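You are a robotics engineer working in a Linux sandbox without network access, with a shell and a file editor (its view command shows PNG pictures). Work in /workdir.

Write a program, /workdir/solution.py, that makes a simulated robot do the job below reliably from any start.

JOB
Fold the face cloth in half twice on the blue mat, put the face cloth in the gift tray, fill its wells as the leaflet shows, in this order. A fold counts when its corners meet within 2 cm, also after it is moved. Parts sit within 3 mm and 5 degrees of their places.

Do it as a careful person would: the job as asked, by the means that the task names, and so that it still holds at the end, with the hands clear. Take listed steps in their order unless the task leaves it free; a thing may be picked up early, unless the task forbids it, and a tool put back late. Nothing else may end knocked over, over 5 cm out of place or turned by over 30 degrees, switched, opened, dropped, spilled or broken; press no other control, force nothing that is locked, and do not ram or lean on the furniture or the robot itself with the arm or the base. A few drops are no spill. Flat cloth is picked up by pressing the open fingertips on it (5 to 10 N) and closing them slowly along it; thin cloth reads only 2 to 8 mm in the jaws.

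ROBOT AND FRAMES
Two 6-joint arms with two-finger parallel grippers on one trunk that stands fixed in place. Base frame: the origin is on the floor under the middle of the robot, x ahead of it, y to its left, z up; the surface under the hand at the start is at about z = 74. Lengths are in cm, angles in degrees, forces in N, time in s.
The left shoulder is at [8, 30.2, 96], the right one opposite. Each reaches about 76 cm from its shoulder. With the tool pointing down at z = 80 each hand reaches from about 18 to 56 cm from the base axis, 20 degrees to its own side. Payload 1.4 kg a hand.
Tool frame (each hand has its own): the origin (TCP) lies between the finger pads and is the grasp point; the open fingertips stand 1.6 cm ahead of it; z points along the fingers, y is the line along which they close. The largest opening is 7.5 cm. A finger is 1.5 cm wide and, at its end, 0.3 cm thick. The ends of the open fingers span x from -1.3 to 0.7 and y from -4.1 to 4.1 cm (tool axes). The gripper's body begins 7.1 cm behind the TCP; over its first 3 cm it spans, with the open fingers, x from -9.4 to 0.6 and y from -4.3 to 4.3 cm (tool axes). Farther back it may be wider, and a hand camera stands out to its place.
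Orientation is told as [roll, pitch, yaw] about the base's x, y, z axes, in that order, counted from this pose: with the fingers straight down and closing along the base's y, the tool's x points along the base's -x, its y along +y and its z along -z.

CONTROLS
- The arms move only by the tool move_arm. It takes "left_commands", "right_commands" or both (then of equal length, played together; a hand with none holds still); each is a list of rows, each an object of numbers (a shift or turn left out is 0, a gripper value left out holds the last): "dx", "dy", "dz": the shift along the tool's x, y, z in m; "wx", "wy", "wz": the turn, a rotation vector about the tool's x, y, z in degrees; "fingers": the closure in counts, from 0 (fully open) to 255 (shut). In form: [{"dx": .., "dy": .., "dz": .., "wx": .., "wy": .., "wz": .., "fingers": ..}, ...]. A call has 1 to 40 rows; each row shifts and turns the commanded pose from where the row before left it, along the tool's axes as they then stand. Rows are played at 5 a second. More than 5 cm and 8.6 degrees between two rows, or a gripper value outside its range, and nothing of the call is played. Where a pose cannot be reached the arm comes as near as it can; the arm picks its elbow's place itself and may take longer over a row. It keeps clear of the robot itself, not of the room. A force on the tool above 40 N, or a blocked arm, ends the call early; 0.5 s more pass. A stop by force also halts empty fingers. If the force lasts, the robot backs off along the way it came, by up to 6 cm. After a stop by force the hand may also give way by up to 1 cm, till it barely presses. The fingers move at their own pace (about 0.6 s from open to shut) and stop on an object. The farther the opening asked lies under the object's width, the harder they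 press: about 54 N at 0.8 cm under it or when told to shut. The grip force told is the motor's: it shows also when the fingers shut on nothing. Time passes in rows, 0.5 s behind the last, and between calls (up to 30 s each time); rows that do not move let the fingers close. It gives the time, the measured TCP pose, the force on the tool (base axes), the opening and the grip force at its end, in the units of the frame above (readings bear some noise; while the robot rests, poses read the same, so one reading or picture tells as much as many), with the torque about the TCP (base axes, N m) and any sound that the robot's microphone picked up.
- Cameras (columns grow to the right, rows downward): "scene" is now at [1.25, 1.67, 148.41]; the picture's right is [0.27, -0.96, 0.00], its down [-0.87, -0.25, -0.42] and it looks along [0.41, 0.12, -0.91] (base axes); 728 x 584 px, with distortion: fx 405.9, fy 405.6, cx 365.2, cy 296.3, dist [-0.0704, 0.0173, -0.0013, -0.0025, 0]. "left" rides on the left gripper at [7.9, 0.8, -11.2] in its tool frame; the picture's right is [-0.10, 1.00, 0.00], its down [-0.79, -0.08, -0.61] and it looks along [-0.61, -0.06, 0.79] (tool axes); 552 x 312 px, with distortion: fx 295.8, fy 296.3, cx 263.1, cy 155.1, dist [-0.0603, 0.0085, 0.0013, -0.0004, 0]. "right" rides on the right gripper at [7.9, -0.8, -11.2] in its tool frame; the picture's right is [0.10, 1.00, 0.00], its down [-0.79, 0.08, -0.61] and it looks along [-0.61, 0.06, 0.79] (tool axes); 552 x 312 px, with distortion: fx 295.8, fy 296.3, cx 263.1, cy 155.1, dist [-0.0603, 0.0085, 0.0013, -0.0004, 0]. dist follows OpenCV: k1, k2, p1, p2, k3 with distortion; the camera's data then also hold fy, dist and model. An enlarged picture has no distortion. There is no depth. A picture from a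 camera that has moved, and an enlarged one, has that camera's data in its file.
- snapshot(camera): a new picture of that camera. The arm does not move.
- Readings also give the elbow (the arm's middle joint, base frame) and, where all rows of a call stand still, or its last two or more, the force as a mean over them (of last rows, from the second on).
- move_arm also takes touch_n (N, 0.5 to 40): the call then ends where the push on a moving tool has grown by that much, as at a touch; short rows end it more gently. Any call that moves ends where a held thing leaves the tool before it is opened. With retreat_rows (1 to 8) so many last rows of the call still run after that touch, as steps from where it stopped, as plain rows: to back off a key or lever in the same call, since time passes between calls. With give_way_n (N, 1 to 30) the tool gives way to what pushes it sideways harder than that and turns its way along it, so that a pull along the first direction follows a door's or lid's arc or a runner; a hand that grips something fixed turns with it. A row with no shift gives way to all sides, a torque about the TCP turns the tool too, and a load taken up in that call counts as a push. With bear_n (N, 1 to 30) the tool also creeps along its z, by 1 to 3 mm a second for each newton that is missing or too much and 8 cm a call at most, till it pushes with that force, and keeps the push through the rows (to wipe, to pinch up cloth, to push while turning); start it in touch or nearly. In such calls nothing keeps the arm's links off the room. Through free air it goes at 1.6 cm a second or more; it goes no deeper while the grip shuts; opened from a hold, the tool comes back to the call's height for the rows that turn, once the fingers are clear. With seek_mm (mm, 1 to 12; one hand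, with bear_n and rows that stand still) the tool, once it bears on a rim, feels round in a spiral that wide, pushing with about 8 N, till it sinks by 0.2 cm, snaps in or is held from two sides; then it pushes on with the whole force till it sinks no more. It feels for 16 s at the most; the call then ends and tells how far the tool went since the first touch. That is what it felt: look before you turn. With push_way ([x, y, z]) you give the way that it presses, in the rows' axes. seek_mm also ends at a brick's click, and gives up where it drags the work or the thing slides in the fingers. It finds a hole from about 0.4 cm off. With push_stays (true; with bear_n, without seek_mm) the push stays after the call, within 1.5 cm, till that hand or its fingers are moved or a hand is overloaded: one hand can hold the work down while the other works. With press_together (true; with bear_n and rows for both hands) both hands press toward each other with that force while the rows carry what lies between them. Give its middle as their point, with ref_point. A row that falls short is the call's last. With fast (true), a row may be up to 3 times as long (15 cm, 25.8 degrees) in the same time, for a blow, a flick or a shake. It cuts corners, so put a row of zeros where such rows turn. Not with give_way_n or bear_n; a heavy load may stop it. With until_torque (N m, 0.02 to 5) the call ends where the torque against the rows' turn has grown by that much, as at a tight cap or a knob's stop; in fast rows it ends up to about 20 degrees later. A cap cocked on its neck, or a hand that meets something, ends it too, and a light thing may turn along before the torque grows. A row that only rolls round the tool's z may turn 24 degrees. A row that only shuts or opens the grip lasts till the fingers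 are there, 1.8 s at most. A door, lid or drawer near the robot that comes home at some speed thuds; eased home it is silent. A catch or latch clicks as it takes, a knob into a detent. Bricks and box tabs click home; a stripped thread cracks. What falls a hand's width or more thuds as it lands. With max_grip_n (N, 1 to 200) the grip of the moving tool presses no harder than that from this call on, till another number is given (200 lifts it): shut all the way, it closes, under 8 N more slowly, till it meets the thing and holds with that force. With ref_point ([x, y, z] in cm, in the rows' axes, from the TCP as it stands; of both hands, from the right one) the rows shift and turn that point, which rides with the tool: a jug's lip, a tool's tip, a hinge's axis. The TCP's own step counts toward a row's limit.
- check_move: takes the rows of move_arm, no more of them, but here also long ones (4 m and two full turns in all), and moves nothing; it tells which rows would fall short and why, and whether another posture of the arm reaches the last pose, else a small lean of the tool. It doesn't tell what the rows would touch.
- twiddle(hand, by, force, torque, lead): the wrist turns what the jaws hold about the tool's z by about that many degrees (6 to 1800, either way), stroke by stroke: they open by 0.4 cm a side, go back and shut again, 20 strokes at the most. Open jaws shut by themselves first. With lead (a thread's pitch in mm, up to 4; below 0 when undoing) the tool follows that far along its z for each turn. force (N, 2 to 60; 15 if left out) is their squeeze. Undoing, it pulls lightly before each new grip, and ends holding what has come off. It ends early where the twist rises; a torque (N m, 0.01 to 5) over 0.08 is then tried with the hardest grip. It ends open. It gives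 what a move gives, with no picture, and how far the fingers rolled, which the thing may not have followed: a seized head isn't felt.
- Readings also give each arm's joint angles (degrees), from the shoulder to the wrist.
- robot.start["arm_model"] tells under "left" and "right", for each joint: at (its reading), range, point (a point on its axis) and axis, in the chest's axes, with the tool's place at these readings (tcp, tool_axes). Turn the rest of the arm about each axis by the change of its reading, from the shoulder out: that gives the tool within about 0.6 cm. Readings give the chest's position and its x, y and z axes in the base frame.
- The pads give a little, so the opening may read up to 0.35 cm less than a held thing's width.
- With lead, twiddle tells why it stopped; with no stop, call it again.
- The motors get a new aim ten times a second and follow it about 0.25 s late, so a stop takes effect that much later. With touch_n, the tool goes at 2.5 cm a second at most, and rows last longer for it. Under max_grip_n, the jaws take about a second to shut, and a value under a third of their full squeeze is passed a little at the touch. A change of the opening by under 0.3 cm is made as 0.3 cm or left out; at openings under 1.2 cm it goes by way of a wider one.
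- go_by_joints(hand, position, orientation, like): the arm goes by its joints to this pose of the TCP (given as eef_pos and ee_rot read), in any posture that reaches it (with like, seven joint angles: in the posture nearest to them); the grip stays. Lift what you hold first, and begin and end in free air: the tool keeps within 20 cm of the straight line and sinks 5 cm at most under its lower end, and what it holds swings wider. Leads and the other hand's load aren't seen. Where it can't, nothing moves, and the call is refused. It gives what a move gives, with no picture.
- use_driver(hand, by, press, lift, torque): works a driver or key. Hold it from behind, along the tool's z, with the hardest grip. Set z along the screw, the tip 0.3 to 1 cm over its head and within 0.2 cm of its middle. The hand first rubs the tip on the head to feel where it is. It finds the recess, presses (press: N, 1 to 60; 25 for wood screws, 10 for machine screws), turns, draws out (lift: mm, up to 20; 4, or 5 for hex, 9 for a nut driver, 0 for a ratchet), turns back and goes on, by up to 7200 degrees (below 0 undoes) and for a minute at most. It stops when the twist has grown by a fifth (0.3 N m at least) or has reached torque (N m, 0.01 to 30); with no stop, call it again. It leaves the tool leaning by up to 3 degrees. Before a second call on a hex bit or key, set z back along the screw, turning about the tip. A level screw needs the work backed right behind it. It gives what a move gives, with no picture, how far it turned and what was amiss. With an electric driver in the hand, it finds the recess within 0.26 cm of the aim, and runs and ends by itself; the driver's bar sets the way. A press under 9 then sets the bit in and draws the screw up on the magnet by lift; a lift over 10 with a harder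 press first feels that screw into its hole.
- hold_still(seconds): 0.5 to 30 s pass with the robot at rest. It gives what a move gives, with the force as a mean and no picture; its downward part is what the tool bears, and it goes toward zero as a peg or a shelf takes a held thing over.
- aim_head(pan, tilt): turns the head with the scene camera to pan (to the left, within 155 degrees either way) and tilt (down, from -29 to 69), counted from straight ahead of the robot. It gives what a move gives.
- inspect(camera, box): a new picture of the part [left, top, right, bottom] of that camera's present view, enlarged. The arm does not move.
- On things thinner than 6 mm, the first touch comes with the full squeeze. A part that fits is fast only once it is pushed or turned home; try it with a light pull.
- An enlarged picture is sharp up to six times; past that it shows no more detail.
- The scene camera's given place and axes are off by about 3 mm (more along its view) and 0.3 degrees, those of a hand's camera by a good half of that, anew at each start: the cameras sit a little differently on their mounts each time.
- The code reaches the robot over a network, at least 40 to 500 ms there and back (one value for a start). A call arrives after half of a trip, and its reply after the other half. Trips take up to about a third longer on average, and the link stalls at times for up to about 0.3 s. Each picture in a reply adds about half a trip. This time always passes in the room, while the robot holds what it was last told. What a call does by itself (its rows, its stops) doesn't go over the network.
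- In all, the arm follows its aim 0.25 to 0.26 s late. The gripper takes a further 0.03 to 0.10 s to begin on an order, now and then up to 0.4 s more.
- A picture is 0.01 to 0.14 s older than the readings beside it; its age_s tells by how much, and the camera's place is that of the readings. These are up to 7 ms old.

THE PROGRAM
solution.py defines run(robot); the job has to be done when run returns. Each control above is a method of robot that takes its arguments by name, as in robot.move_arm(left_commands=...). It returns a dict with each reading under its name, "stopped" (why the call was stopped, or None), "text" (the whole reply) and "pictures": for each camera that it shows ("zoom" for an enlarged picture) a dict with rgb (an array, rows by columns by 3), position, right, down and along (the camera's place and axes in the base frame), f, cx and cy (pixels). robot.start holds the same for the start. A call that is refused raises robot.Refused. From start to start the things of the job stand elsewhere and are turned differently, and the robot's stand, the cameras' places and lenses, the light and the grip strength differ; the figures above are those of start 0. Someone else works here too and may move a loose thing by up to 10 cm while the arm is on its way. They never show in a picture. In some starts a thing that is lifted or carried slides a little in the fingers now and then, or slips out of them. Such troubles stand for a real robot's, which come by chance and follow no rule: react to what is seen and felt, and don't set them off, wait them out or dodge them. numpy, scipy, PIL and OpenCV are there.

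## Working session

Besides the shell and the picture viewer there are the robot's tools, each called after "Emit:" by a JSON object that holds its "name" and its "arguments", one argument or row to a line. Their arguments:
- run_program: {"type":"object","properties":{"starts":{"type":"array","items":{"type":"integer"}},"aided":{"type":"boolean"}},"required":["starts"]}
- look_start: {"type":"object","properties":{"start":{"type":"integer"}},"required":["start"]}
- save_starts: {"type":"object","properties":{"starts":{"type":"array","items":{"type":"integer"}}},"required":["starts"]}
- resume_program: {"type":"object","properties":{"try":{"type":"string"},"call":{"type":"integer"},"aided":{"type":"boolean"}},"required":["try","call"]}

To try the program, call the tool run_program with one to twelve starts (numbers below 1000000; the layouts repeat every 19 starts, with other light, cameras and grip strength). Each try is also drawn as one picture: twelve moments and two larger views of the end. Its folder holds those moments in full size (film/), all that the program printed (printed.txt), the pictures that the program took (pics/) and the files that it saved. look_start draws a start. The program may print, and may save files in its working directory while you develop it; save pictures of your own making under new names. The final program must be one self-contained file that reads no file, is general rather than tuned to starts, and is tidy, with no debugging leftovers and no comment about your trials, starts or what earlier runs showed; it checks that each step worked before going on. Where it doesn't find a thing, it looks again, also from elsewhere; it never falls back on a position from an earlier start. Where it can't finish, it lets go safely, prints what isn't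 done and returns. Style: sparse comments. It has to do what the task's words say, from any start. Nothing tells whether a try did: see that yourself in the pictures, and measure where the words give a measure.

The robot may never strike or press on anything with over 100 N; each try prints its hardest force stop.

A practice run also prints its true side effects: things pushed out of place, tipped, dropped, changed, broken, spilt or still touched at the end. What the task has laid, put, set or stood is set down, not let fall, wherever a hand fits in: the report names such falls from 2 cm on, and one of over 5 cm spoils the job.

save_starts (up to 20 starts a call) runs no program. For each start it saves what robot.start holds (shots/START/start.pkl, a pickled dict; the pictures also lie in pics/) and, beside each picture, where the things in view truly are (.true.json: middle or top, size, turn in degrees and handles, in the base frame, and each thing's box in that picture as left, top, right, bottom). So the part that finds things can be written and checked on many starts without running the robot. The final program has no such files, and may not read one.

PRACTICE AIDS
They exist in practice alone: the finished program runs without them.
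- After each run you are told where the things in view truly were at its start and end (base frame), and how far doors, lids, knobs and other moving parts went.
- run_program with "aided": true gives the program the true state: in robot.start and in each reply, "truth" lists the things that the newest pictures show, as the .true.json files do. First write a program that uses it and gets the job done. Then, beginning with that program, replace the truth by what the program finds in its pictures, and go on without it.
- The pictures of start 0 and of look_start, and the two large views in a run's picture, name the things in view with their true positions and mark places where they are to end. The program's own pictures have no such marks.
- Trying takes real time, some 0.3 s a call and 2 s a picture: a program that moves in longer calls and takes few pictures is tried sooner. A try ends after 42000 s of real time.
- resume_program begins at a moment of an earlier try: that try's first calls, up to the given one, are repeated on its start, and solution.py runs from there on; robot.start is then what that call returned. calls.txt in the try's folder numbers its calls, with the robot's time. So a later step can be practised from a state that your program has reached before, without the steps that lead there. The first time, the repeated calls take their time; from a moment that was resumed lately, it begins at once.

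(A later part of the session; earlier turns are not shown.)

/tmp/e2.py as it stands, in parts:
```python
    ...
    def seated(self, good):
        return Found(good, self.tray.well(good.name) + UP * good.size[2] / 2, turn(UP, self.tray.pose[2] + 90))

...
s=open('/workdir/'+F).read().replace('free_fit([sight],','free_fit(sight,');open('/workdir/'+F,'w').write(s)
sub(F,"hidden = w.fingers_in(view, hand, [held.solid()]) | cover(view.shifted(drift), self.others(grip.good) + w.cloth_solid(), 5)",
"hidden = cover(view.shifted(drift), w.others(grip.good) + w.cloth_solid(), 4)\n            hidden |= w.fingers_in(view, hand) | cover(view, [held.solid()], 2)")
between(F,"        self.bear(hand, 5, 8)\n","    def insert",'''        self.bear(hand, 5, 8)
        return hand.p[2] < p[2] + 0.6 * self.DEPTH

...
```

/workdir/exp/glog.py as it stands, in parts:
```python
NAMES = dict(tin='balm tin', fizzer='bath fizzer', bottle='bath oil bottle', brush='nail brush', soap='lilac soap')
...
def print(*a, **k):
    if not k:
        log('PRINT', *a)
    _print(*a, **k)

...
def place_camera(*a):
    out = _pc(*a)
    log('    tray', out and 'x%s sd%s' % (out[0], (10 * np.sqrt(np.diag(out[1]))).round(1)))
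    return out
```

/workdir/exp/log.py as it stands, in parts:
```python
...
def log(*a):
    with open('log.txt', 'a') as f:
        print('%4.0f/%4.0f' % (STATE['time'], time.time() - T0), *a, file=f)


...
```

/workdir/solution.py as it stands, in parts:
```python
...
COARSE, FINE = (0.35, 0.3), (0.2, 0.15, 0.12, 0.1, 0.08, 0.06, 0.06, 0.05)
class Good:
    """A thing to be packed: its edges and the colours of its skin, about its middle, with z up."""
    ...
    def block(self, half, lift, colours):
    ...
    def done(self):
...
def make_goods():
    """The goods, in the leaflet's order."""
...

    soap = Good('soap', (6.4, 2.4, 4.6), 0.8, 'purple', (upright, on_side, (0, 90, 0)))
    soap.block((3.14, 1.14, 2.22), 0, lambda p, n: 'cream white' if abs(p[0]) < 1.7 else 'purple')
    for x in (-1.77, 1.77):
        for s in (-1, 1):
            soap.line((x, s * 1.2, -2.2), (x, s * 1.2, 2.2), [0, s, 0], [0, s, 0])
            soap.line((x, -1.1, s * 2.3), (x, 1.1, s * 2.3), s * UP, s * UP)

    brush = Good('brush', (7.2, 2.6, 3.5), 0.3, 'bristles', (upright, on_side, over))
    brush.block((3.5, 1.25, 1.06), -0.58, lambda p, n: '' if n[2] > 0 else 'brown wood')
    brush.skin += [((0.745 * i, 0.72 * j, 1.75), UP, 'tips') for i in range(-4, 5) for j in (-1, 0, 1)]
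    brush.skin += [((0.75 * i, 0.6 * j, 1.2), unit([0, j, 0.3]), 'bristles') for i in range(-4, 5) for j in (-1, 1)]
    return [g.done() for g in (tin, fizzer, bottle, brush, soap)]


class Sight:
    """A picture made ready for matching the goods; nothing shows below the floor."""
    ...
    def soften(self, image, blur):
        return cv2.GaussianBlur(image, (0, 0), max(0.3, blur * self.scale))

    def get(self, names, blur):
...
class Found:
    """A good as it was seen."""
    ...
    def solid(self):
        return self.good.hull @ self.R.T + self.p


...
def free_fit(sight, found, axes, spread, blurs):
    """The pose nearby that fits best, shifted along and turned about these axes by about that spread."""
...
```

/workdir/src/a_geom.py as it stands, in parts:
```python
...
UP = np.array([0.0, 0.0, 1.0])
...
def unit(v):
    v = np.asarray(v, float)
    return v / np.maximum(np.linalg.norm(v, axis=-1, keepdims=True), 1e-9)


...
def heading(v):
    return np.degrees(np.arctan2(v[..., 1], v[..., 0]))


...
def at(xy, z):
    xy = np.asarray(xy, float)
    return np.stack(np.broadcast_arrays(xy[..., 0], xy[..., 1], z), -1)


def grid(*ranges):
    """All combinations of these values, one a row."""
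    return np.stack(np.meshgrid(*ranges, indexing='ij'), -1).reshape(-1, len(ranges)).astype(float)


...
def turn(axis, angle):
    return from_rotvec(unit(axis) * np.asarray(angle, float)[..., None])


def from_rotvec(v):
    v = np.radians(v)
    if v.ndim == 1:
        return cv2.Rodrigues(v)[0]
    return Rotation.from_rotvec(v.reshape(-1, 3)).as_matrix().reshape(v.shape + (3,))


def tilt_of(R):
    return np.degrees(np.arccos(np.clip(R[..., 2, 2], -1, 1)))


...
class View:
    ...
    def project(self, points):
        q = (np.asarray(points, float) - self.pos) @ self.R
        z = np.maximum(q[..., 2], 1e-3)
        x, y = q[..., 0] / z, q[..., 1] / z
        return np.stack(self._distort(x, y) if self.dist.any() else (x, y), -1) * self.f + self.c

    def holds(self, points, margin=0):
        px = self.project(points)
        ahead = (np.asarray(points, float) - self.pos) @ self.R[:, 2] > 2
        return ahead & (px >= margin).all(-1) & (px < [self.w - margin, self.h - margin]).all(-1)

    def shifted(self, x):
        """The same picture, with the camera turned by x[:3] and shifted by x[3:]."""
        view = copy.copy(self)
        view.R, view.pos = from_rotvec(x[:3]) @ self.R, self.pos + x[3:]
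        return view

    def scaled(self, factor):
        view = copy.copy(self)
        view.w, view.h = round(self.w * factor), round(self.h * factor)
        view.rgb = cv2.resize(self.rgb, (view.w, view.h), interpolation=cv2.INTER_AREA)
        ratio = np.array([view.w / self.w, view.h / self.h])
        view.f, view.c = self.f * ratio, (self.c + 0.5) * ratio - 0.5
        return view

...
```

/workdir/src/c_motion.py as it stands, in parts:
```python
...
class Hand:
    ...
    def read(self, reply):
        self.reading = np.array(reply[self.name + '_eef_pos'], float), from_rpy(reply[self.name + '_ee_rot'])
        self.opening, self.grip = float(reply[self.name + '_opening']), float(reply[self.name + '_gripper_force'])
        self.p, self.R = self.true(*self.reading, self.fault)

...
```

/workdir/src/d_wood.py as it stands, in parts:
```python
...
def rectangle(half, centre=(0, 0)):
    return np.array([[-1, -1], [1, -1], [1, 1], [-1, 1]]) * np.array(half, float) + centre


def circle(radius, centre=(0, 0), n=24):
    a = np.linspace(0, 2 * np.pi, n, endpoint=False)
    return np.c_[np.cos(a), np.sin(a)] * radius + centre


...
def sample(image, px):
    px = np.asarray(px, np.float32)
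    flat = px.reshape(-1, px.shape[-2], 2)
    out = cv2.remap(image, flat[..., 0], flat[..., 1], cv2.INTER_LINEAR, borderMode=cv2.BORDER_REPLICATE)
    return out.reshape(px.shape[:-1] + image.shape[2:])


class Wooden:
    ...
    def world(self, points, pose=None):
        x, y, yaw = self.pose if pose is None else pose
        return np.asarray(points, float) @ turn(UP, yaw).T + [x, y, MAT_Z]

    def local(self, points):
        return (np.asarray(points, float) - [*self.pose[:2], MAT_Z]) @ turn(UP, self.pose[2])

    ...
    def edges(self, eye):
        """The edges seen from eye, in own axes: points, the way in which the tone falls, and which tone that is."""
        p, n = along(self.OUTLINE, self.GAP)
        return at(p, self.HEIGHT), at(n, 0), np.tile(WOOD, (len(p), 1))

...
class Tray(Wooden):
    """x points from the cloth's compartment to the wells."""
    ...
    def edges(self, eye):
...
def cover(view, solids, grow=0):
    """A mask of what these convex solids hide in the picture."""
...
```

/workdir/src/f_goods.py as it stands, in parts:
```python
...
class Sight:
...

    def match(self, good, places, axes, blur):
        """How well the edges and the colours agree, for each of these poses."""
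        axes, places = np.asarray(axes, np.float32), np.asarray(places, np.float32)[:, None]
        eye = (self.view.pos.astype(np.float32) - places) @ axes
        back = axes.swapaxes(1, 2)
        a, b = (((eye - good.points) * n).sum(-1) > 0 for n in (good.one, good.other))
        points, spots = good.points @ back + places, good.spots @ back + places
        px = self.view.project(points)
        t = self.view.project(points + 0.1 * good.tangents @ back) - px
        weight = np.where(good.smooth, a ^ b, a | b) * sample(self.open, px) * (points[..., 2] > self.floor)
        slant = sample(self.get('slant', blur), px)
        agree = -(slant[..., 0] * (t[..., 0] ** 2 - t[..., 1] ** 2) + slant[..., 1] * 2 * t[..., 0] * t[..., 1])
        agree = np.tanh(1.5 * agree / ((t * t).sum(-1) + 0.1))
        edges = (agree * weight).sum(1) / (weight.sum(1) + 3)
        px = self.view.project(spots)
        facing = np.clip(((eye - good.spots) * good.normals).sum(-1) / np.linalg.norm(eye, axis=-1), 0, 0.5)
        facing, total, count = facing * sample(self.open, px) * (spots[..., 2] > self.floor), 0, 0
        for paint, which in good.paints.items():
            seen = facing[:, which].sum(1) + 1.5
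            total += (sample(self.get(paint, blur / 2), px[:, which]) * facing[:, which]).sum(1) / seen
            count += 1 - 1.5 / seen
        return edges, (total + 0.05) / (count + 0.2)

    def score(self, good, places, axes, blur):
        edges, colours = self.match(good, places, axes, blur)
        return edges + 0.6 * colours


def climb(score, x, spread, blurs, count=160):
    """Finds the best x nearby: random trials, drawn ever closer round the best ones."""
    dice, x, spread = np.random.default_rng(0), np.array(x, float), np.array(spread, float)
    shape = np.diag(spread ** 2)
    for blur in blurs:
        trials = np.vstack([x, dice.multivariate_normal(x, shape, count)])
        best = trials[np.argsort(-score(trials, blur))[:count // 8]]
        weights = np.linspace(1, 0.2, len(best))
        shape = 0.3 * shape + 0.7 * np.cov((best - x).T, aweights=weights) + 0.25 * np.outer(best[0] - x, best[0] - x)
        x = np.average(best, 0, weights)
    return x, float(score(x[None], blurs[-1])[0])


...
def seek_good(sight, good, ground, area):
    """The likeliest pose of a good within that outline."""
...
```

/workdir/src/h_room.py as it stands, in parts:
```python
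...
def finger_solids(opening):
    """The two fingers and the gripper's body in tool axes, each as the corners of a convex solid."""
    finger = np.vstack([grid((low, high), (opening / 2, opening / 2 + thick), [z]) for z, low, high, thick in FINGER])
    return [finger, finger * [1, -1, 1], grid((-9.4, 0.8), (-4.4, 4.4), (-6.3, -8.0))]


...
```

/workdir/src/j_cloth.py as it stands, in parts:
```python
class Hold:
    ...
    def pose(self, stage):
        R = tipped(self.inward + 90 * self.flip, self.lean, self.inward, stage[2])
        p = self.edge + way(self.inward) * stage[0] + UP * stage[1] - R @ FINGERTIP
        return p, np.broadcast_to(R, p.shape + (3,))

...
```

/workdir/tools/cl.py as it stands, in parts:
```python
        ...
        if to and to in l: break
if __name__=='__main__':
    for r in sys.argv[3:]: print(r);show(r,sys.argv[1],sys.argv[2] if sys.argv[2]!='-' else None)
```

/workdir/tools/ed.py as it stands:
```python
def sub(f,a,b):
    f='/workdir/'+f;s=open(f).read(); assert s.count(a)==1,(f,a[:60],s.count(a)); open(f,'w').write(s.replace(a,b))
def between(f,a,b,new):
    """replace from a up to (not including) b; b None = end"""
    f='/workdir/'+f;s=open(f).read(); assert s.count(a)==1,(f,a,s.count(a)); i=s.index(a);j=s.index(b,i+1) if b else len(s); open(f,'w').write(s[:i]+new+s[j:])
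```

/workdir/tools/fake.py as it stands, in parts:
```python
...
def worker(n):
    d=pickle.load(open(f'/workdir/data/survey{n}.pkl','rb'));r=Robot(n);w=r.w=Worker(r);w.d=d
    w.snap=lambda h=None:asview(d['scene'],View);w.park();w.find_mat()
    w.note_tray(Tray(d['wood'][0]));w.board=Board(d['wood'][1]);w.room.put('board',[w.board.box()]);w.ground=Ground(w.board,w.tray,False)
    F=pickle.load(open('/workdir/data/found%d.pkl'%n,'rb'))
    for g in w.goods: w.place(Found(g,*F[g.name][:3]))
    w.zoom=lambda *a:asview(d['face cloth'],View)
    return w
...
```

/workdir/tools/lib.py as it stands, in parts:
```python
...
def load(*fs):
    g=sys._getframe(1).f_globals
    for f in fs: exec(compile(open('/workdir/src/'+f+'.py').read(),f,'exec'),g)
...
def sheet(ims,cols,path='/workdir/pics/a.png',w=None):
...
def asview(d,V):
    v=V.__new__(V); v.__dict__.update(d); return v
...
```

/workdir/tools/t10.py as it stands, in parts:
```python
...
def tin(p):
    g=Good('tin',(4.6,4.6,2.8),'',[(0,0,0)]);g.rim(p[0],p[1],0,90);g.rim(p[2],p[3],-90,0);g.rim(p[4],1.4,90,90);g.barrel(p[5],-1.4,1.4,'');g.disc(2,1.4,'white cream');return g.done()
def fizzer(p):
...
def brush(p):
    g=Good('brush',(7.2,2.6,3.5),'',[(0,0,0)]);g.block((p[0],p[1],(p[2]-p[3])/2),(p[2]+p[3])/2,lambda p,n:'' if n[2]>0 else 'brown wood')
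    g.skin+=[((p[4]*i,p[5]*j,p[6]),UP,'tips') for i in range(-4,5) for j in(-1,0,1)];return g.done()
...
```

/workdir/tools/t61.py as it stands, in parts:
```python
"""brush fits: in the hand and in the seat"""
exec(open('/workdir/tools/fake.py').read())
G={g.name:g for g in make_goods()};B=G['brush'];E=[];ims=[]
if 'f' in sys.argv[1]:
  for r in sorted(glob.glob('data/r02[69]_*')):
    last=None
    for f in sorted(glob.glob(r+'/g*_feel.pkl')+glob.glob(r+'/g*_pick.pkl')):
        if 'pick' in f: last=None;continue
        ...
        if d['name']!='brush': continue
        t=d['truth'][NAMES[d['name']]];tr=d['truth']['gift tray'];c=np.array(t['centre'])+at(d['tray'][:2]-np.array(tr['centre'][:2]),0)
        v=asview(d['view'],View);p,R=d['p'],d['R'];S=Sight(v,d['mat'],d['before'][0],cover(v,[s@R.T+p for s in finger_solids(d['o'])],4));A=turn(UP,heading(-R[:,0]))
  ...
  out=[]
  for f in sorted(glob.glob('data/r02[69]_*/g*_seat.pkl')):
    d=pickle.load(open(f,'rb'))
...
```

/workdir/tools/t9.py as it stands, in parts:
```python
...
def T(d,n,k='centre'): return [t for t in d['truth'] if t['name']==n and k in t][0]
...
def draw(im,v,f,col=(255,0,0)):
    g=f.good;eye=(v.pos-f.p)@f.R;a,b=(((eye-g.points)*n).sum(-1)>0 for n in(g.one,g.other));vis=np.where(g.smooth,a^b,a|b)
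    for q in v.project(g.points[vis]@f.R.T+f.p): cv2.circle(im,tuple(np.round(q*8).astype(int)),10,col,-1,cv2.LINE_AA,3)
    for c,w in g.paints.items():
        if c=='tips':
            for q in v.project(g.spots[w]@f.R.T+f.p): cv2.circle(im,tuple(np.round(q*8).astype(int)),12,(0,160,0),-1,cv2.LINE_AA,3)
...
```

```bash
cd /workdir && cat > tools/t62.py <<'EOF'
"""tray placement in the feel pictures: variants, and the held good's error after them"""
exec(open('/workdir/tools/fake.py').read())
G={g.name:g for g in make_goods()};ims=[]
for f in sys.argv[1:]:
    d=pickle.load(open(f,'rb'));g=G[d['name']];t=d['truth'][NAMES[d['name']]];tr=d['truth']['gift tray'];c=np.array(t['centre'])+at(d['tray'][:2]-np.array(tr['centre'][:2]),0)
    v=asview(d['view'],View);p,R=d['p'],d['R'];tray=Tray(d['tray']);held=Found(g,*d['seen']);A=turn(UP,heading(-R[:,0]))
    order=list(G);hid=cover(v,[seated(G[n],tray).solid() for n in order[:order.index(g.name)]]+[tray.world(grid((-14.7,1.7),(-8.2,8.2),(0.5,4.0)))],4)|cover(v,[s@R.T+p for s in finger_solids(d['o'])],4)|cover(v,[held.solid()],2)
    for prior in((.6,.4),(1.0,.8)):
        o=place_camera(v,tray,hid,prior)
        if o is None: print('none');continue
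        w=v.shifted(o[0]);q=w.pos+from_rotvec(o[0][:3])@(held.p-v.pos);print(f[8:],prior,10*o[0],10*np.sqrt(np.diag(o[1])),'err',10*(q-c)@A,'was',10*(held.p-c)@A)
    w=w.scaled(2);im=cv2.resize(v.rgb,None,fx=2,fy=2,interpolation=cv2.INTER_CUBIC);P=tray.world(tray.edges(tray.local(w.pos))[0])
    for q in w.project(P[w.holds(P)]): cv2.circle(im,tuple(np.round(q*8).astype(int)),12,(255,0,0) if not hid[min(int(q[1]/2),v.h-1),min(int(q[0]/2),v.w-1)] else (0,0,255),-1,cv2.LINE_AA,3)
    draw(im,v.scaled(2),held,(255,255,0));ims.append(im[:,150:950])
sheet(ims,2)
EOF
python3 tools/t62.py data/r029_90/g035_feel.pkl data/r029_90/g037_feel.pkl data/r029_97/g026_feel.pkl data/r029_97/g044_feel.pkl
```

```text
9_90/g035_feel.pkl (0.6, 0.4) [-1.6  5.3 -0.5  0.7 -0.3 -0.1] [1.5 3.4 0.9 1.1 0.4 0.6] err [ 2.9  1.1 -6.8] was [ 3.5  0.9 -6.5]
9_90/g035_feel.pkl (1.0, 0.8) [-2.5  8.4 -0.6  1.6 -0.2  0.3] [1.5 3.8 0.9 1.2 0.3 0.6] err [ 2.8  0.7 -6.5] was [ 3.5  0.9 -6.5]
9_90/g037_feel.pkl (0.6, 0.4) [-0.9  0.   2.7  0.1  1.4 -0. ] [1.3 3.2 0.9 0.9 0.3 0.5] err [ 3.3  2.  -7.2] was [ 2.   1.6 -7. ]
9_90/g037_feel.pkl (1.0, 0.8) [-0.8  0.2  2.8  0.1  1.4 -0. ] [1.4 3.6 0.9 1.1 0.3 0.6] err [ 3.3  2.  -7.2] was [ 2.   1.6 -7. ]
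9_97/g026_feel.pkl (0.6, 0.4) [-0.3  2.8 -3.1  0.1  1.1 -0.1] [2.  1.7 1.7 0.7 0.6 0.5] err [ 3.4 -1.6 -6.7] was [ 4.6 -0.7 -6.6]
9_97/g026_feel.pkl (1.0, 0.8) [-0.2  3.2 -3.6  0.3  1.1 -0.1] [2.1 1.7 1.8 0.7 0.6 0.5] err [ 3.4 -1.6 -6.6] was [ 4.6 -0.7 -6.6]
9_97/g044_feel.pkl (0.6, 0.4) [-0.3  2.9 -3.1 -0.1  1.4 -0.2] [2.  1.6 1.7 0.7 0.6 0.5] err [ 2.7 -0.5 -6.1] was [ 4.1  0.6 -5.9]
9_97/g044_feel.pkl (1.0, 0.8) [-0.5  3.4 -3.6  0.1  1.5 -0.2] [2.1 1.9 1.8 0.7 0.6 0.5] err [ 2.6 -0.5 -6.1] was [ 4.1  0.6 -5.9]
```

View /workdir/pics/a.png

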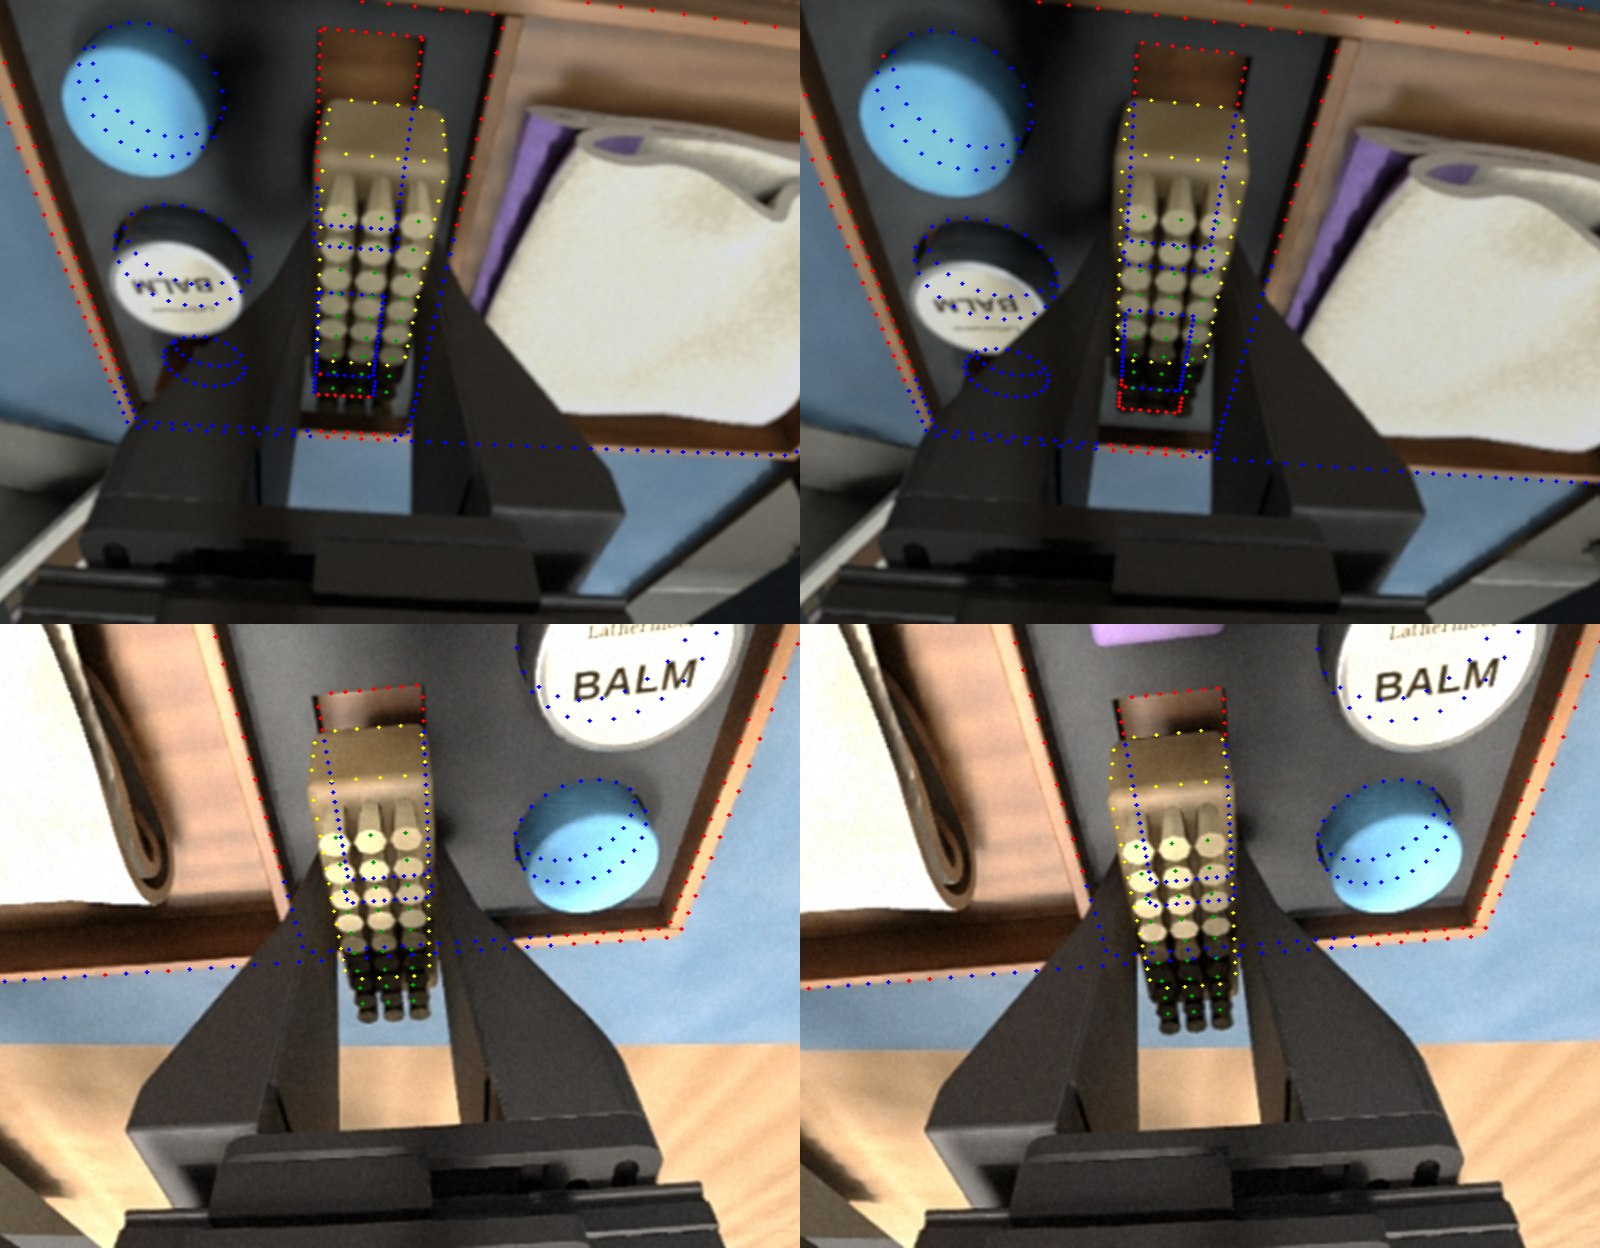

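```bash
cd /workdir && cat > tools/t63.py <<'EOF'
"""brush model variants"""
exec(open('/workdir/tools/fake.py').read())
import multiprocessing as mp
def model(smooth,half,lift,px,py):
    b=Good('brush',(7.2,2.6,3.5),0.3,'bristles',((0,0,0),))
    b.block(half,lift,lambda p,n:'' if n[2]>0 else 'brown wood')
    b.skin+=[((px*i,py*j,1.75),UP,'tips') for i in range(-4,5) for j in(-1,0,1)]
    b.skin+=[((0.75*i,0.6*j,1.2),unit([0,j,0.3]),'bristles') for i in range(-4,5) for j in(-1,1)]
    b.done();b.smooth[:]=smooth;return b
class S2(Sight):
    def prep(s,dark):
        grey=cv2.GaussianBlur(np.log(s.view.rgb.astype(np.float32)+25),(0,0),0.9).mean(-1)
        dots=s.soften(grey,0.14)-s.soften(grey,0.3);dots/=np.maximum(ndi.maximum_filter(dots,1+2*int(0.25*s.scale)),0.03 if dark else .06)
        s.maps['tips']=(dots*abs(dots)).clip(-0.5)*(1 if dark else np.minimum(1,s.get('white cream',0)+0.3));return s
    def score(s,g,P,A,blur):
        base=Sight.score(s,g,P,A,blur)
        if not s.k: return base
        spots=g.spots[g.paints['tips']]@np.asarray(A,np.float32).swapaxes(1,2)+np.asarray(P,np.float32)[:,None];px=s.view.project(spots);w=sample(s.open,px)
        return base+s.k*(sample(s.get('tips',blur/2),px)*w).sum(1)/(w.sum(1)+3)
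F=[];SE=[]
for r in sorted(glob.glob('data/r02[69]_*')):
    first=True
    for f in sorted(glob.glob(r+'/g*_feel.pkl')+glob.glob(r+'/g*_pick.pkl')+glob.glob(r+'/g*_seat.pkl')):
        if 'pick' in f: first=True;continue
        d=pickle.load(open(f,'rb'))
        if d['name']=='brush':
            if 'seat' in f: SE.append(d)
            else: F.append((first,d));first=False
def go(a):
    smooth,dark,k,px,py=a;B=model(smooth,(3.5,1.25,1.06),-0.58,px,py);E=[]
    for first,d in F:
        t=d['truth'][NAMES['brush']];tr=d['truth']['gift tray'];c=np.array(t['centre'])+at(d['tray'][:2]-np.array(tr['centre'][:2]),0)
        v=asview(d['view'],View);p,R=d['p'],d['R'];S=S2(v,d['mat'],d['before'][0],cover(v,[s@R.T+p for s in finger_solids(d['o'])],4)).prep(dark);S.k=k;A=turn(UP,heading(-R[:,0]))
        if first: last=R.T@(d['before'][0]-p),R.T@d['before'][1]
        s=free_fit(S,Found(B,p+R@last[0],R@last[1]),R,np.array([.15,.08,.25,.2,.4,.3]),FINE);last=R.T@(s.p-p),R.T@s.R
        if c[2]>79 and t['tilt']<5: E.append(10*(s.p-c)@A)
    E=np.array(E);return '%s median %s sd %s z %s'%(a,np.median(E,0),E.std(0),np.sort(E[:,2]).round().astype(int))
if __name__=='__main__':
  with mp.Pool(2) as P:
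    for o in P.imap(go,eval(sys.argv[1])): print(o)
EOF
time OMP_NUM_THREADS=1 python3 tools/t63.py '[(s,d,k,.745,.72) for s in (0,1) for d,k in ((0,0),(1,0),(1,.5),(1,2))]+[(1,1,2,.75,.7),(1,1,2,.735,.72)]'
```

```text
(0, 0, 0, 0.745, 0.72) median [1.8 0.6 0.1] sd [1.4 0.9 3.5] z [-7 -7 -5 -4 -4 -4 -1  0  0  1  1  2  3  3  4  4]
(0, 1, 0, 0.745, 0.72) median [1.9 0.5 0.1] sd [1.3 0.9 3.5] z [-7 -7 -5 -4 -4 -3 -1  0  0  1  1  3  3  3  3  3]
(0, 1, 0.5, 0.745, 0.72) median [1.4 0.5 1.4] sd [1.1 0.9 3.3] z [-7 -6 -4 -3 -1  0  1  1  1  2  2  3  3  3  3  3]
(0, 1, 2, 0.745, 0.72) median [1.1 0.3 2.1] sd [1.  1.3 3.2] z [-7 -6 -1 -1  0  1  2  2  2  2  2  3  3  3  4  4]
(1, 0, 0, 0.745, 0.72) median [1.7 0.6 0. ] sd [1.3 0.9 3.3] z [-6 -6 -5 -4 -4 -4 -1  0  0  1  1  1  2  3  3  4]
(1, 1, 0, 0.745, 0.72) median [1.7 0.6 0.3] sd [1.4 0.9 3.4] z [-6 -6 -5 -4 -4 -4  0  0  1  1  1  3  3  3  3  3]
(1, 1, 0.5, 0.745, 0.72) median [1.3 0.5 1.3] sd [1.1 0.9 3.2] z [-7 -6 -4 -3  0  0  1  1  1  1  2  2  2  3  3  4]
(1, 1, 2, 0.745, 0.72) median [1.  1.1 2. ] sd [1.1 1.  3.2] z [-7 -6 -1  0  1  1  2  2  2  2  2  3  4  4  4  4]
(1, 1, 2, 0.75, 0.7) median [1.1 0.3 2. ] sd [1.1 1.2 3.1] z [-7 -6 -1  0  0  1  1  2  2  2  2  2  3  3  3  5]
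(1, 1, 2, 0.735, 0.72) median [1.1 1.2 2.2] sd [1.1 1.  3.1] z [-7 -6 -1  0  0  1  2  2  2  2  2  2  3  3  4  4]
real	1m44.885s
user	3m21.148s
sys	0m0.949s
```

```bash
cd /workdir && cat > /tmp/x.py <<'EOF'
exec(open('/workdir/tools/t63.py').read().split('F=[];')[0])
B=model(0,(3.5,1.25,1.06),-0.58,.745,.72);ims=[]
for f in ['data/r029_90/g032_feel.pkl','data/r029_90/g035_feel.pkl','data/r029_97/g026_feel.pkl','data/r029_88/g028_feel.pkl']:
    d=pickle.load(open(f,'rb'));t=d['truth'][NAMES['brush']];tr=d['truth']['gift tray'];c=np.array(t['centre'])+at(d['tray'][:2]-np.array(tr['centre'][:2]),0)
    v=asview(d['view'],View);p,R=d['p'],d['R'];S=S2(v,d['mat'],d['before'][0],cover(v,[s@R.T+p for s in finger_solids(d['o'])],4)).prep(1);S.k=2;A=turn(UP,heading(-R[:,0]))
    ray=unit(d['seen'][0]-v.pos);ax=np.c_[unit(np.cross(ray,UP)),unit(np.cross(ray,np.cross(ray,UP))),ray];print(f,t['centre'],t['yaw'],d['tray'],tr['centre'],tr['yaw'],p)
    best=None
    for s in np.arange(-1.2,.7,.2):
        o=free_fit(S,Found(B,d['seen'][0]+ray*s,d['seen'][1]),ax,np.array([.2,.2,.01,.5,.5,.5]),FINE);print('%.1f:%.2f'%(s,o.score),(10*(o.p-c)@A).round().astype(int),end=' ')
        if best is None or o.score>best.score: best=o
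    print()
    im=cv2.resize(v.rgb,None,fx=4,fy=4,interpolation=cv2.INTER_CUBIC);im=(255*(im/255.)**.5).astype(np.uint8);draw(im,v.scaled(4),best);c=v.scaled(4).project(best.p).astype(int);ims.append(im[max(0,c[1]-340):c[1]+400,c[0]-180:c[0]+180])
sheet(ims,4)
EOF
python3 /tmp/x.py
```

```text
data/r029_90/g032_feel.pkl [31.9, 8.9, 77.4] 60.0 [ 36.1 -18.6   0.3] [35.6, -18.7, 75.4] -90.0 [32.2  8.7 78.5]
-1.2:2.12 [-5  1  9] -1.0:2.12 [-6  0  5] -0.8:2.21 [-5 -1  4] -0.6:2.36 [-3 -1  3] -0.4:2.43 [-1 -1  1] -0.2:2.44 [ 0 -1  0] -0.0:2.41 [ 1 -1 -2] 0.2:2.33 [ 3 -1 -3] 0.4:2.18 [ 4 -1 -4] 0.6:2.03 [ 5 -1 -7] 
data/r029_90/g035_feel.pkl [42.0, -23.5, 81.2] 90.0 [ 36.1 -18.6   0.3] [35.6, -18.7, 75.4] -90.0 [ 42.6 -23.6  81.7]
-1.2:2.10 [-3  1  4] -1.0:2.17 [-2  1  2] -0.8:2.19 [0 1 1] -0.6:2.14 [ 1  1 -1] -0.4:2.00 [ 2  1 -2] -0.2:2.04 [ 2  1 -5] -0.0:2.05 [ 3  1 -7] 0.2:2.01 [ 5  1 -8] 0.4:1.93 [ 6  1 -9] 0.6:1.84 [  7   1 -11] 
data/r029_97/g026_feel.pkl [40.4, -2.0, 79.4] -84.0 [33.3  1.4  5.7] [33.3, 1.6, 75.4] -84.0 [40.3 -1.8 80.4]
-1.2:2.25 [-1 -2  4] -1.0:2.27 [ 0 -1  3] -0.8:2.24 [ 1 -1  1] -0.6:2.16 [ 3 -1  0] -0.4:2.07 [ 4 -1 -1] -0.2:1.94 [ 4 -1 -4] -0.0:1.86 [ 5 -1 -6] 0.2:1.73 [ 6 -1 -7] 0.4:1.65 [ 7 -1 -9] 0.6:1.53 [  8  -1 -11] 
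data/r029_88/g028_feel.pkl [49.8, -3.2, 78.8] -86.0 [42.8 -0.1  3.9] [42.9, 0.7, 75.4] -86.0 [49.5 -3.6 79.8]
-1.2:1.49 [-5  0 12] -1.0:1.51 [-3  1 11] -0.8:1.85 [-3 -2  9] -0.6:1.88 [-1 -2  8] -0.4:1.93 [ 0 -3  6] -0.2:1.90 [ 2 -2  4] -0.0:1.90 [ 3 -3  3] 0.2:1.84 [ 4 -3  2] 0.4:1.70 [ 6 -3  0] 0.6:1.63 [ 8 -3  0] 
```

View /workdir/pics/a.png

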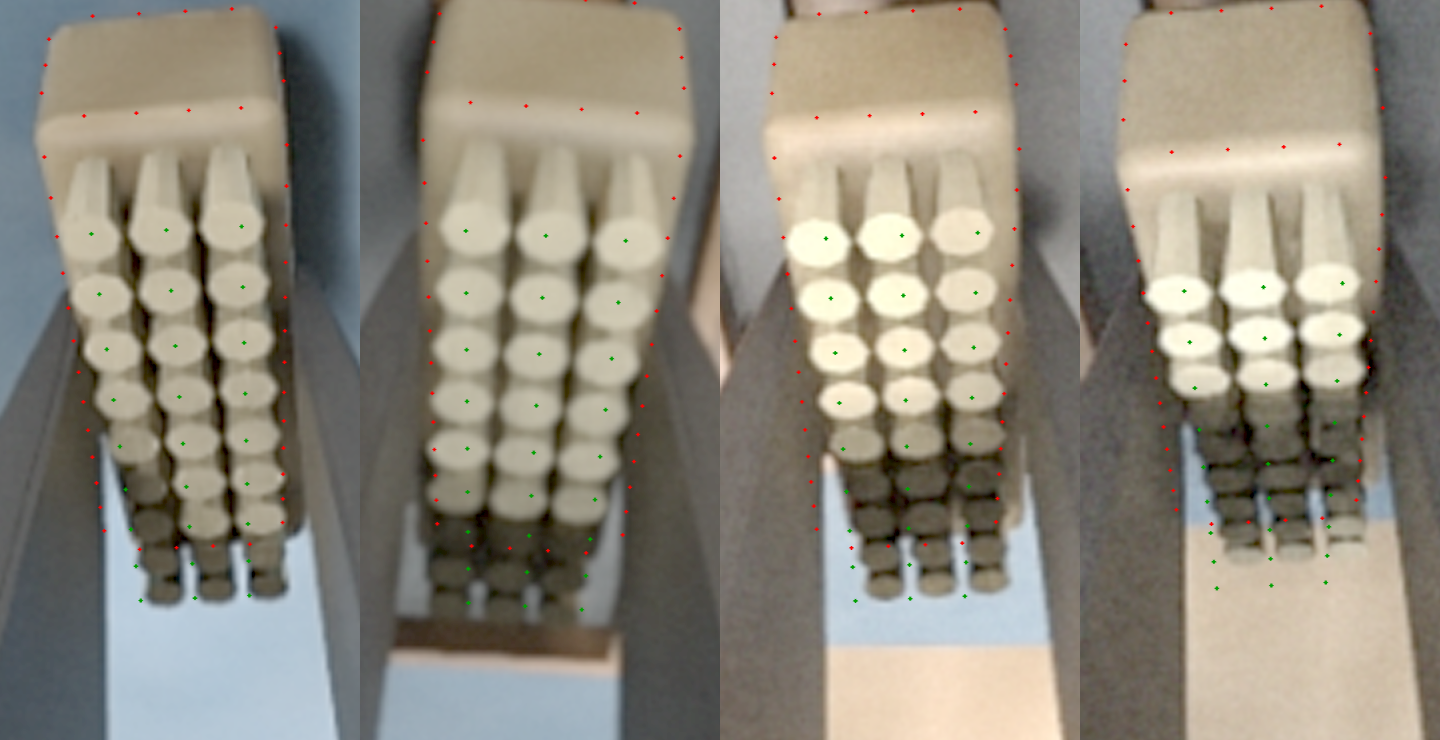

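```bash
cd /workdir && python3 - <<'EOF'
s=open('tools/t63.py').read()
s=s.replace("(1 if dark else np.minimum(1,s.get('white cream',0)+0.3))","(np.minimum(1,s.get('white cream',0)+0.3) if dark==0 else (1-s.get('mat wood',0)) if dark==1 else 1-s.get('mat',0))")
s=s.replace("0.03 if dark else .06","0.06")
s=s.replace("smooth,dark,k,px,py=a;B=model(smooth,(3.5,1.25,1.06),-0.58,px,py)","smooth,dark,k,sp=a;B=model(smooth,(3.5,1.25,1.06),-0.58,.745,.72)")
s=s.replace("s=free_fit(S,Found(B,p+R@last[0],R@last[1]),R,np.array([.15,.08,.25,.2,.4,.3]),FINE)","ray=unit(p+R@last[0]-v.pos);ax=np.c_[np.cross(R[:,1],ray),R[:,1],ray];s=free_fit(S,Found(B,p+R@last[0],R@last[1]),ax,np.array([.2,.08,sp,.2,.4,.3]),FINE)")
open('tools/t63.py','w').write(s)
EOF
time OMP_NUM_THREADS=1 python3 tools/t63.py '[(0,d,k,sp) for d in (0,1) for k in (0,.6,1.5) for sp in (.3,.5)]'
```

```text
(0, 0, 0, 0.3) median [1.9 0.5 0. ] sd [1.3 0.9 3.4] z [-7 -6 -5 -4 -4 -4 -2  0  0  1  1  1  1  3  3  4]
(0, 0, 0, 0.5) median [1.9 0.5 0.2] sd [1.9 0.8 3.7] z [-7 -7 -5 -5 -4 -4 -4  0  0  1  2  2  3  3  4  4]
(0, 0, 0.6, 0.3) median [1.1 0.6 1.2] sd [1.  0.8 3.2] z [-7 -6 -4 -3 -1  0  0  1  2  2  2  3  3  3  3  4]
(0, 0, 0.6, 0.5) median [1.  0.5 1.3] sd [0.8 0.9 3. ] z [-6 -6 -1  0  0  0  1  1  2  2  3  3  3  3  4  4]
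(0, 0, 1.5, 0.3) median [1.1 0.6 0.9] sd [0.7 0.9 2.9] z [-6 -6 -1 -1  0  0  1  1  1  2  2  2  3  3  3  4]
(0, 0, 1.5, 0.5) median [1.  0.4 1.1] sd [0.8 0.9 2.9] z [-6 -6 -1  0  0  0  1  1  1  2  2  3  3  3  3  4]
(0, 1, 0, 0.3) median [1.9 0.5 0.4] sd [1.5 1.  3.6] z [-7 -7 -5 -5 -4 -4 -2  0  0  0  1  2  3  3  4  4]
(0, 1, 0, 0.5) median [1.9 0.5 0.5] sd [1.9 0.8 3.8] z [-7 -7 -5 -5 -5 -5 -4  0  1  1  2  2  3  3  4  4]
(0, 1, 0.6, 0.3) median [1.4 0.1 0.9] sd [1.5 0.9 3.9] z [-9 -7 -7 -3 -2  1  1  1  1  1  2  2  2  3  3  4]
(0, 1, 0.6, 0.5) median [1.4 0.2 0.9] sd [1.7 0.9 3.5] z [-7 -7 -5 -3 -3  1  1  1  1  1  2  3  3  3  3  4]
(0, 1, 1.5, 0.3) median [0.8 0.3 2.1] sd [2.6 1.1 4.4] z [-8 -7 -6  1  1  2  2  2  2  2  2  3  3  4  7  9]
(0, 1, 1.5, 0.5) median [1.1 0.1 1.6] sd [2.2 0.9 4.3] z [-8 -7 -5  0  1  1  1  1  2  2  2  2  3  3  7  9]
real	1m55.852s
user	3m43.713s
sys	0m1.036s
```

```bash
cd /workdir && python3 - <<'EOF'
exec(open('/workdir/tools/ed.py').read())
F='src/f_goods.py'
sub(F,"    def match(self, good, places, axes, blur):","    def score(self, good, places, axes, blur):")
between(F,"        for paint, which in good.paints.items():","def climb",'''        for paint, which in good.paints.items():
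            seen = facing[:, which].sum(1) + 1.5
            share, shown = (sample(self.get(paint, blur / 2), px[:, which]) * facing[:, which]).sum(1) / seen, 1 - 1.5 / seen
            total, count = total + share, count + shown
            if paint == 'tips':
                edges += 0.8 * (share - 0.5 * shown)
        return edges + 0.6 * (total + 0.05) / (count + 0.2)


''')
EOF
cat > tools/t64.py <<'EOF'
"""search for a good in the saved surveys: score, error, and the best false one"""
exec(open('/workdir/tools/fake.py').read())
import multiprocessing as mp
def go(n):
    w=worker(n);z=asview(w.d['goods'],View);S=Sight(z,w.mat,at(w.board.pose,74));g=[g for g in w.goods if g.name==sys.argv[1]][0];t=T(w.d,NAMES[g.name])
    off=at(w.board.pose[:2]-T(w.d,'goods board')['centre'][:2],0);area=rectangle((23,26),(37,52));f=seek_good(S,g,w.ground,area)
    o=seek_good(Sight(z,w.mat,at(w.board.pose,74),cover(z,[w.found[g.name].solid()],3)),g,w.ground,area)
    return '%2d s%.2f e%s t%d/%d false %s'%(n,f.score,(10*(f.p-t['centre']-off)).round().astype(int),tilt_of(f.R),t['tilt'],o and '%.2f t%d'%(o.score,tilt_of(o.R)))
with mp.Pool(2) as P:
    for i,o in enumerate(P.imap(go,range(19))): print(o,end=' | ' if i%2==0 else '\n')
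EOF
export OMP_NUM_THREADS=1; python3 tools/t61.py s; python3 tools/t64.py brush
```

```text
z76.2 t 0 in 1.39 [ 0  0 -1] free 1.49 [ 3 -4 -5] t8
z76.2 t 0 in 1.42 [ 1  0 -1] free 1.50 [  5  -4 -11] t9
z76.2 t 0 in 1.53 [-1  1 -1] free 1.60 [ 1 -3 -5] t5
z76.2 t 0 in 1.57 [0 0 0] free 1.66 [ 2 -2 -4] t5
z76.2 t 0 in 1.58 [0 0 0] free 1.66 [ 2 -2 -4] t5
z76.2 t 0 in 1.60 [-2 -2 -2] free 1.71 [ 0 -3 -6] t6
z76.2 t 0 in 1.61 [ 0  0 -1] free 1.65 [ 2 -1 -4] t3
z76.2 t 0 in 1.61 [-1  0 -1] free 1.65 [ 1 -1 -3] t3
z76.2 t 0 in 1.69 [ 1 -1  0] free 1.68 [ 1 -1 -1] t0
z76.2 t 0 in 1.69 [ 1 -1  0] free 1.69 [ 1 -1 -1] t1
z76.2 t 0 in 1.70 [ 0 -1  0] free 1.72 [ 0 -1  0] t1
z76.2 t 0 in 1.70 [0 0 0] free 1.70 [ 1  0 -2] t0
z76.2 t 0 in 1.70 [0 0 0] free 1.71 [ 0  0 -2] t0
z76.2 t 0 in 1.71 [ 0 -2  0] free 1.72 [ 0 -2  0] t2
z76.2 t 0 in 1.71 [ 0 -2  0] free 1.73 [ 0 -2  0] t1
z76.2 t 0 in 1.71 [ 1 -1  0] free 1.72 [ 1 -1  0] t2
z76.8 t10 in 1.25 [ 3 -2  0] free 1.63 [ 3 -5  0] t11
z76.8 t10 in 1.51 [ 4 -2 -1] free 1.48 [ 7 -2 -9] t5
z76.8 t10 in 1.51 [ 4 -2 -1] free 1.49 [ 7 -2 -8] t4
z77.4 t 0 in 1.24 [0 2 0] free 1.67 [5 3 5] t3
z77.4 t 0 in 1.25 [0 2 0] free 1.69 [4 3 6] t3
 0 s1.21 e[2 2 0] t9/8 false 0.78 t180 |  1 s1.35 e[ 2  1 -1] t10/10 false 0.82 t154
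 2 s1.40 e[ 1  1 -1] t0/0 false 0.78 t180 |  3 s1.43 e[ 0  0 -1] t0/0 false 0.83 t180
 4 s1.34 e[ 0  0 -1] t0/0 false 0.90 t157 |  5 s1.33 e[ 0  2 -1] t0/0 false 0.46 t179
 6 s1.37 e[ 1  2 -1] t0/0 false 0.87 t156 |  7 s1.27 e[2 2 0] t15/10 false 0.74 t180
 8 s1.31 e[ 0  0 -1] t10/9 false 0.82 t156 |  9 s1.43 e[ 0  1 -1] t0/0 false 0.57 t90
10 s1.31 e[ 2  2 -1] t11/10 false 0.79 t90 | 11 s1.37 e[ 0  1 -1] t0/0 false 0.80 t180
12 s1.32 e[ 0  1 -1] t0/0 false 0.82 t90 | 13 s1.29 e[ 1  2 -1] t0/0 false 0.86 t180
14 s1.39 e[ 0 -1 -1] t9/9 false 0.91 t180 | 15 s1.45 e[ 1  1 -1] t0/0 false 0.54 t90
16 s1.43 e[-1  1  0] t9/9 false 0.88 t152 | 17 s1.44 e[ 1  2 -1] t0/0 false 0.64 t179
18 s1.40 e[ 1  1 -1] t0/0 false 0.83 t180 | 
```

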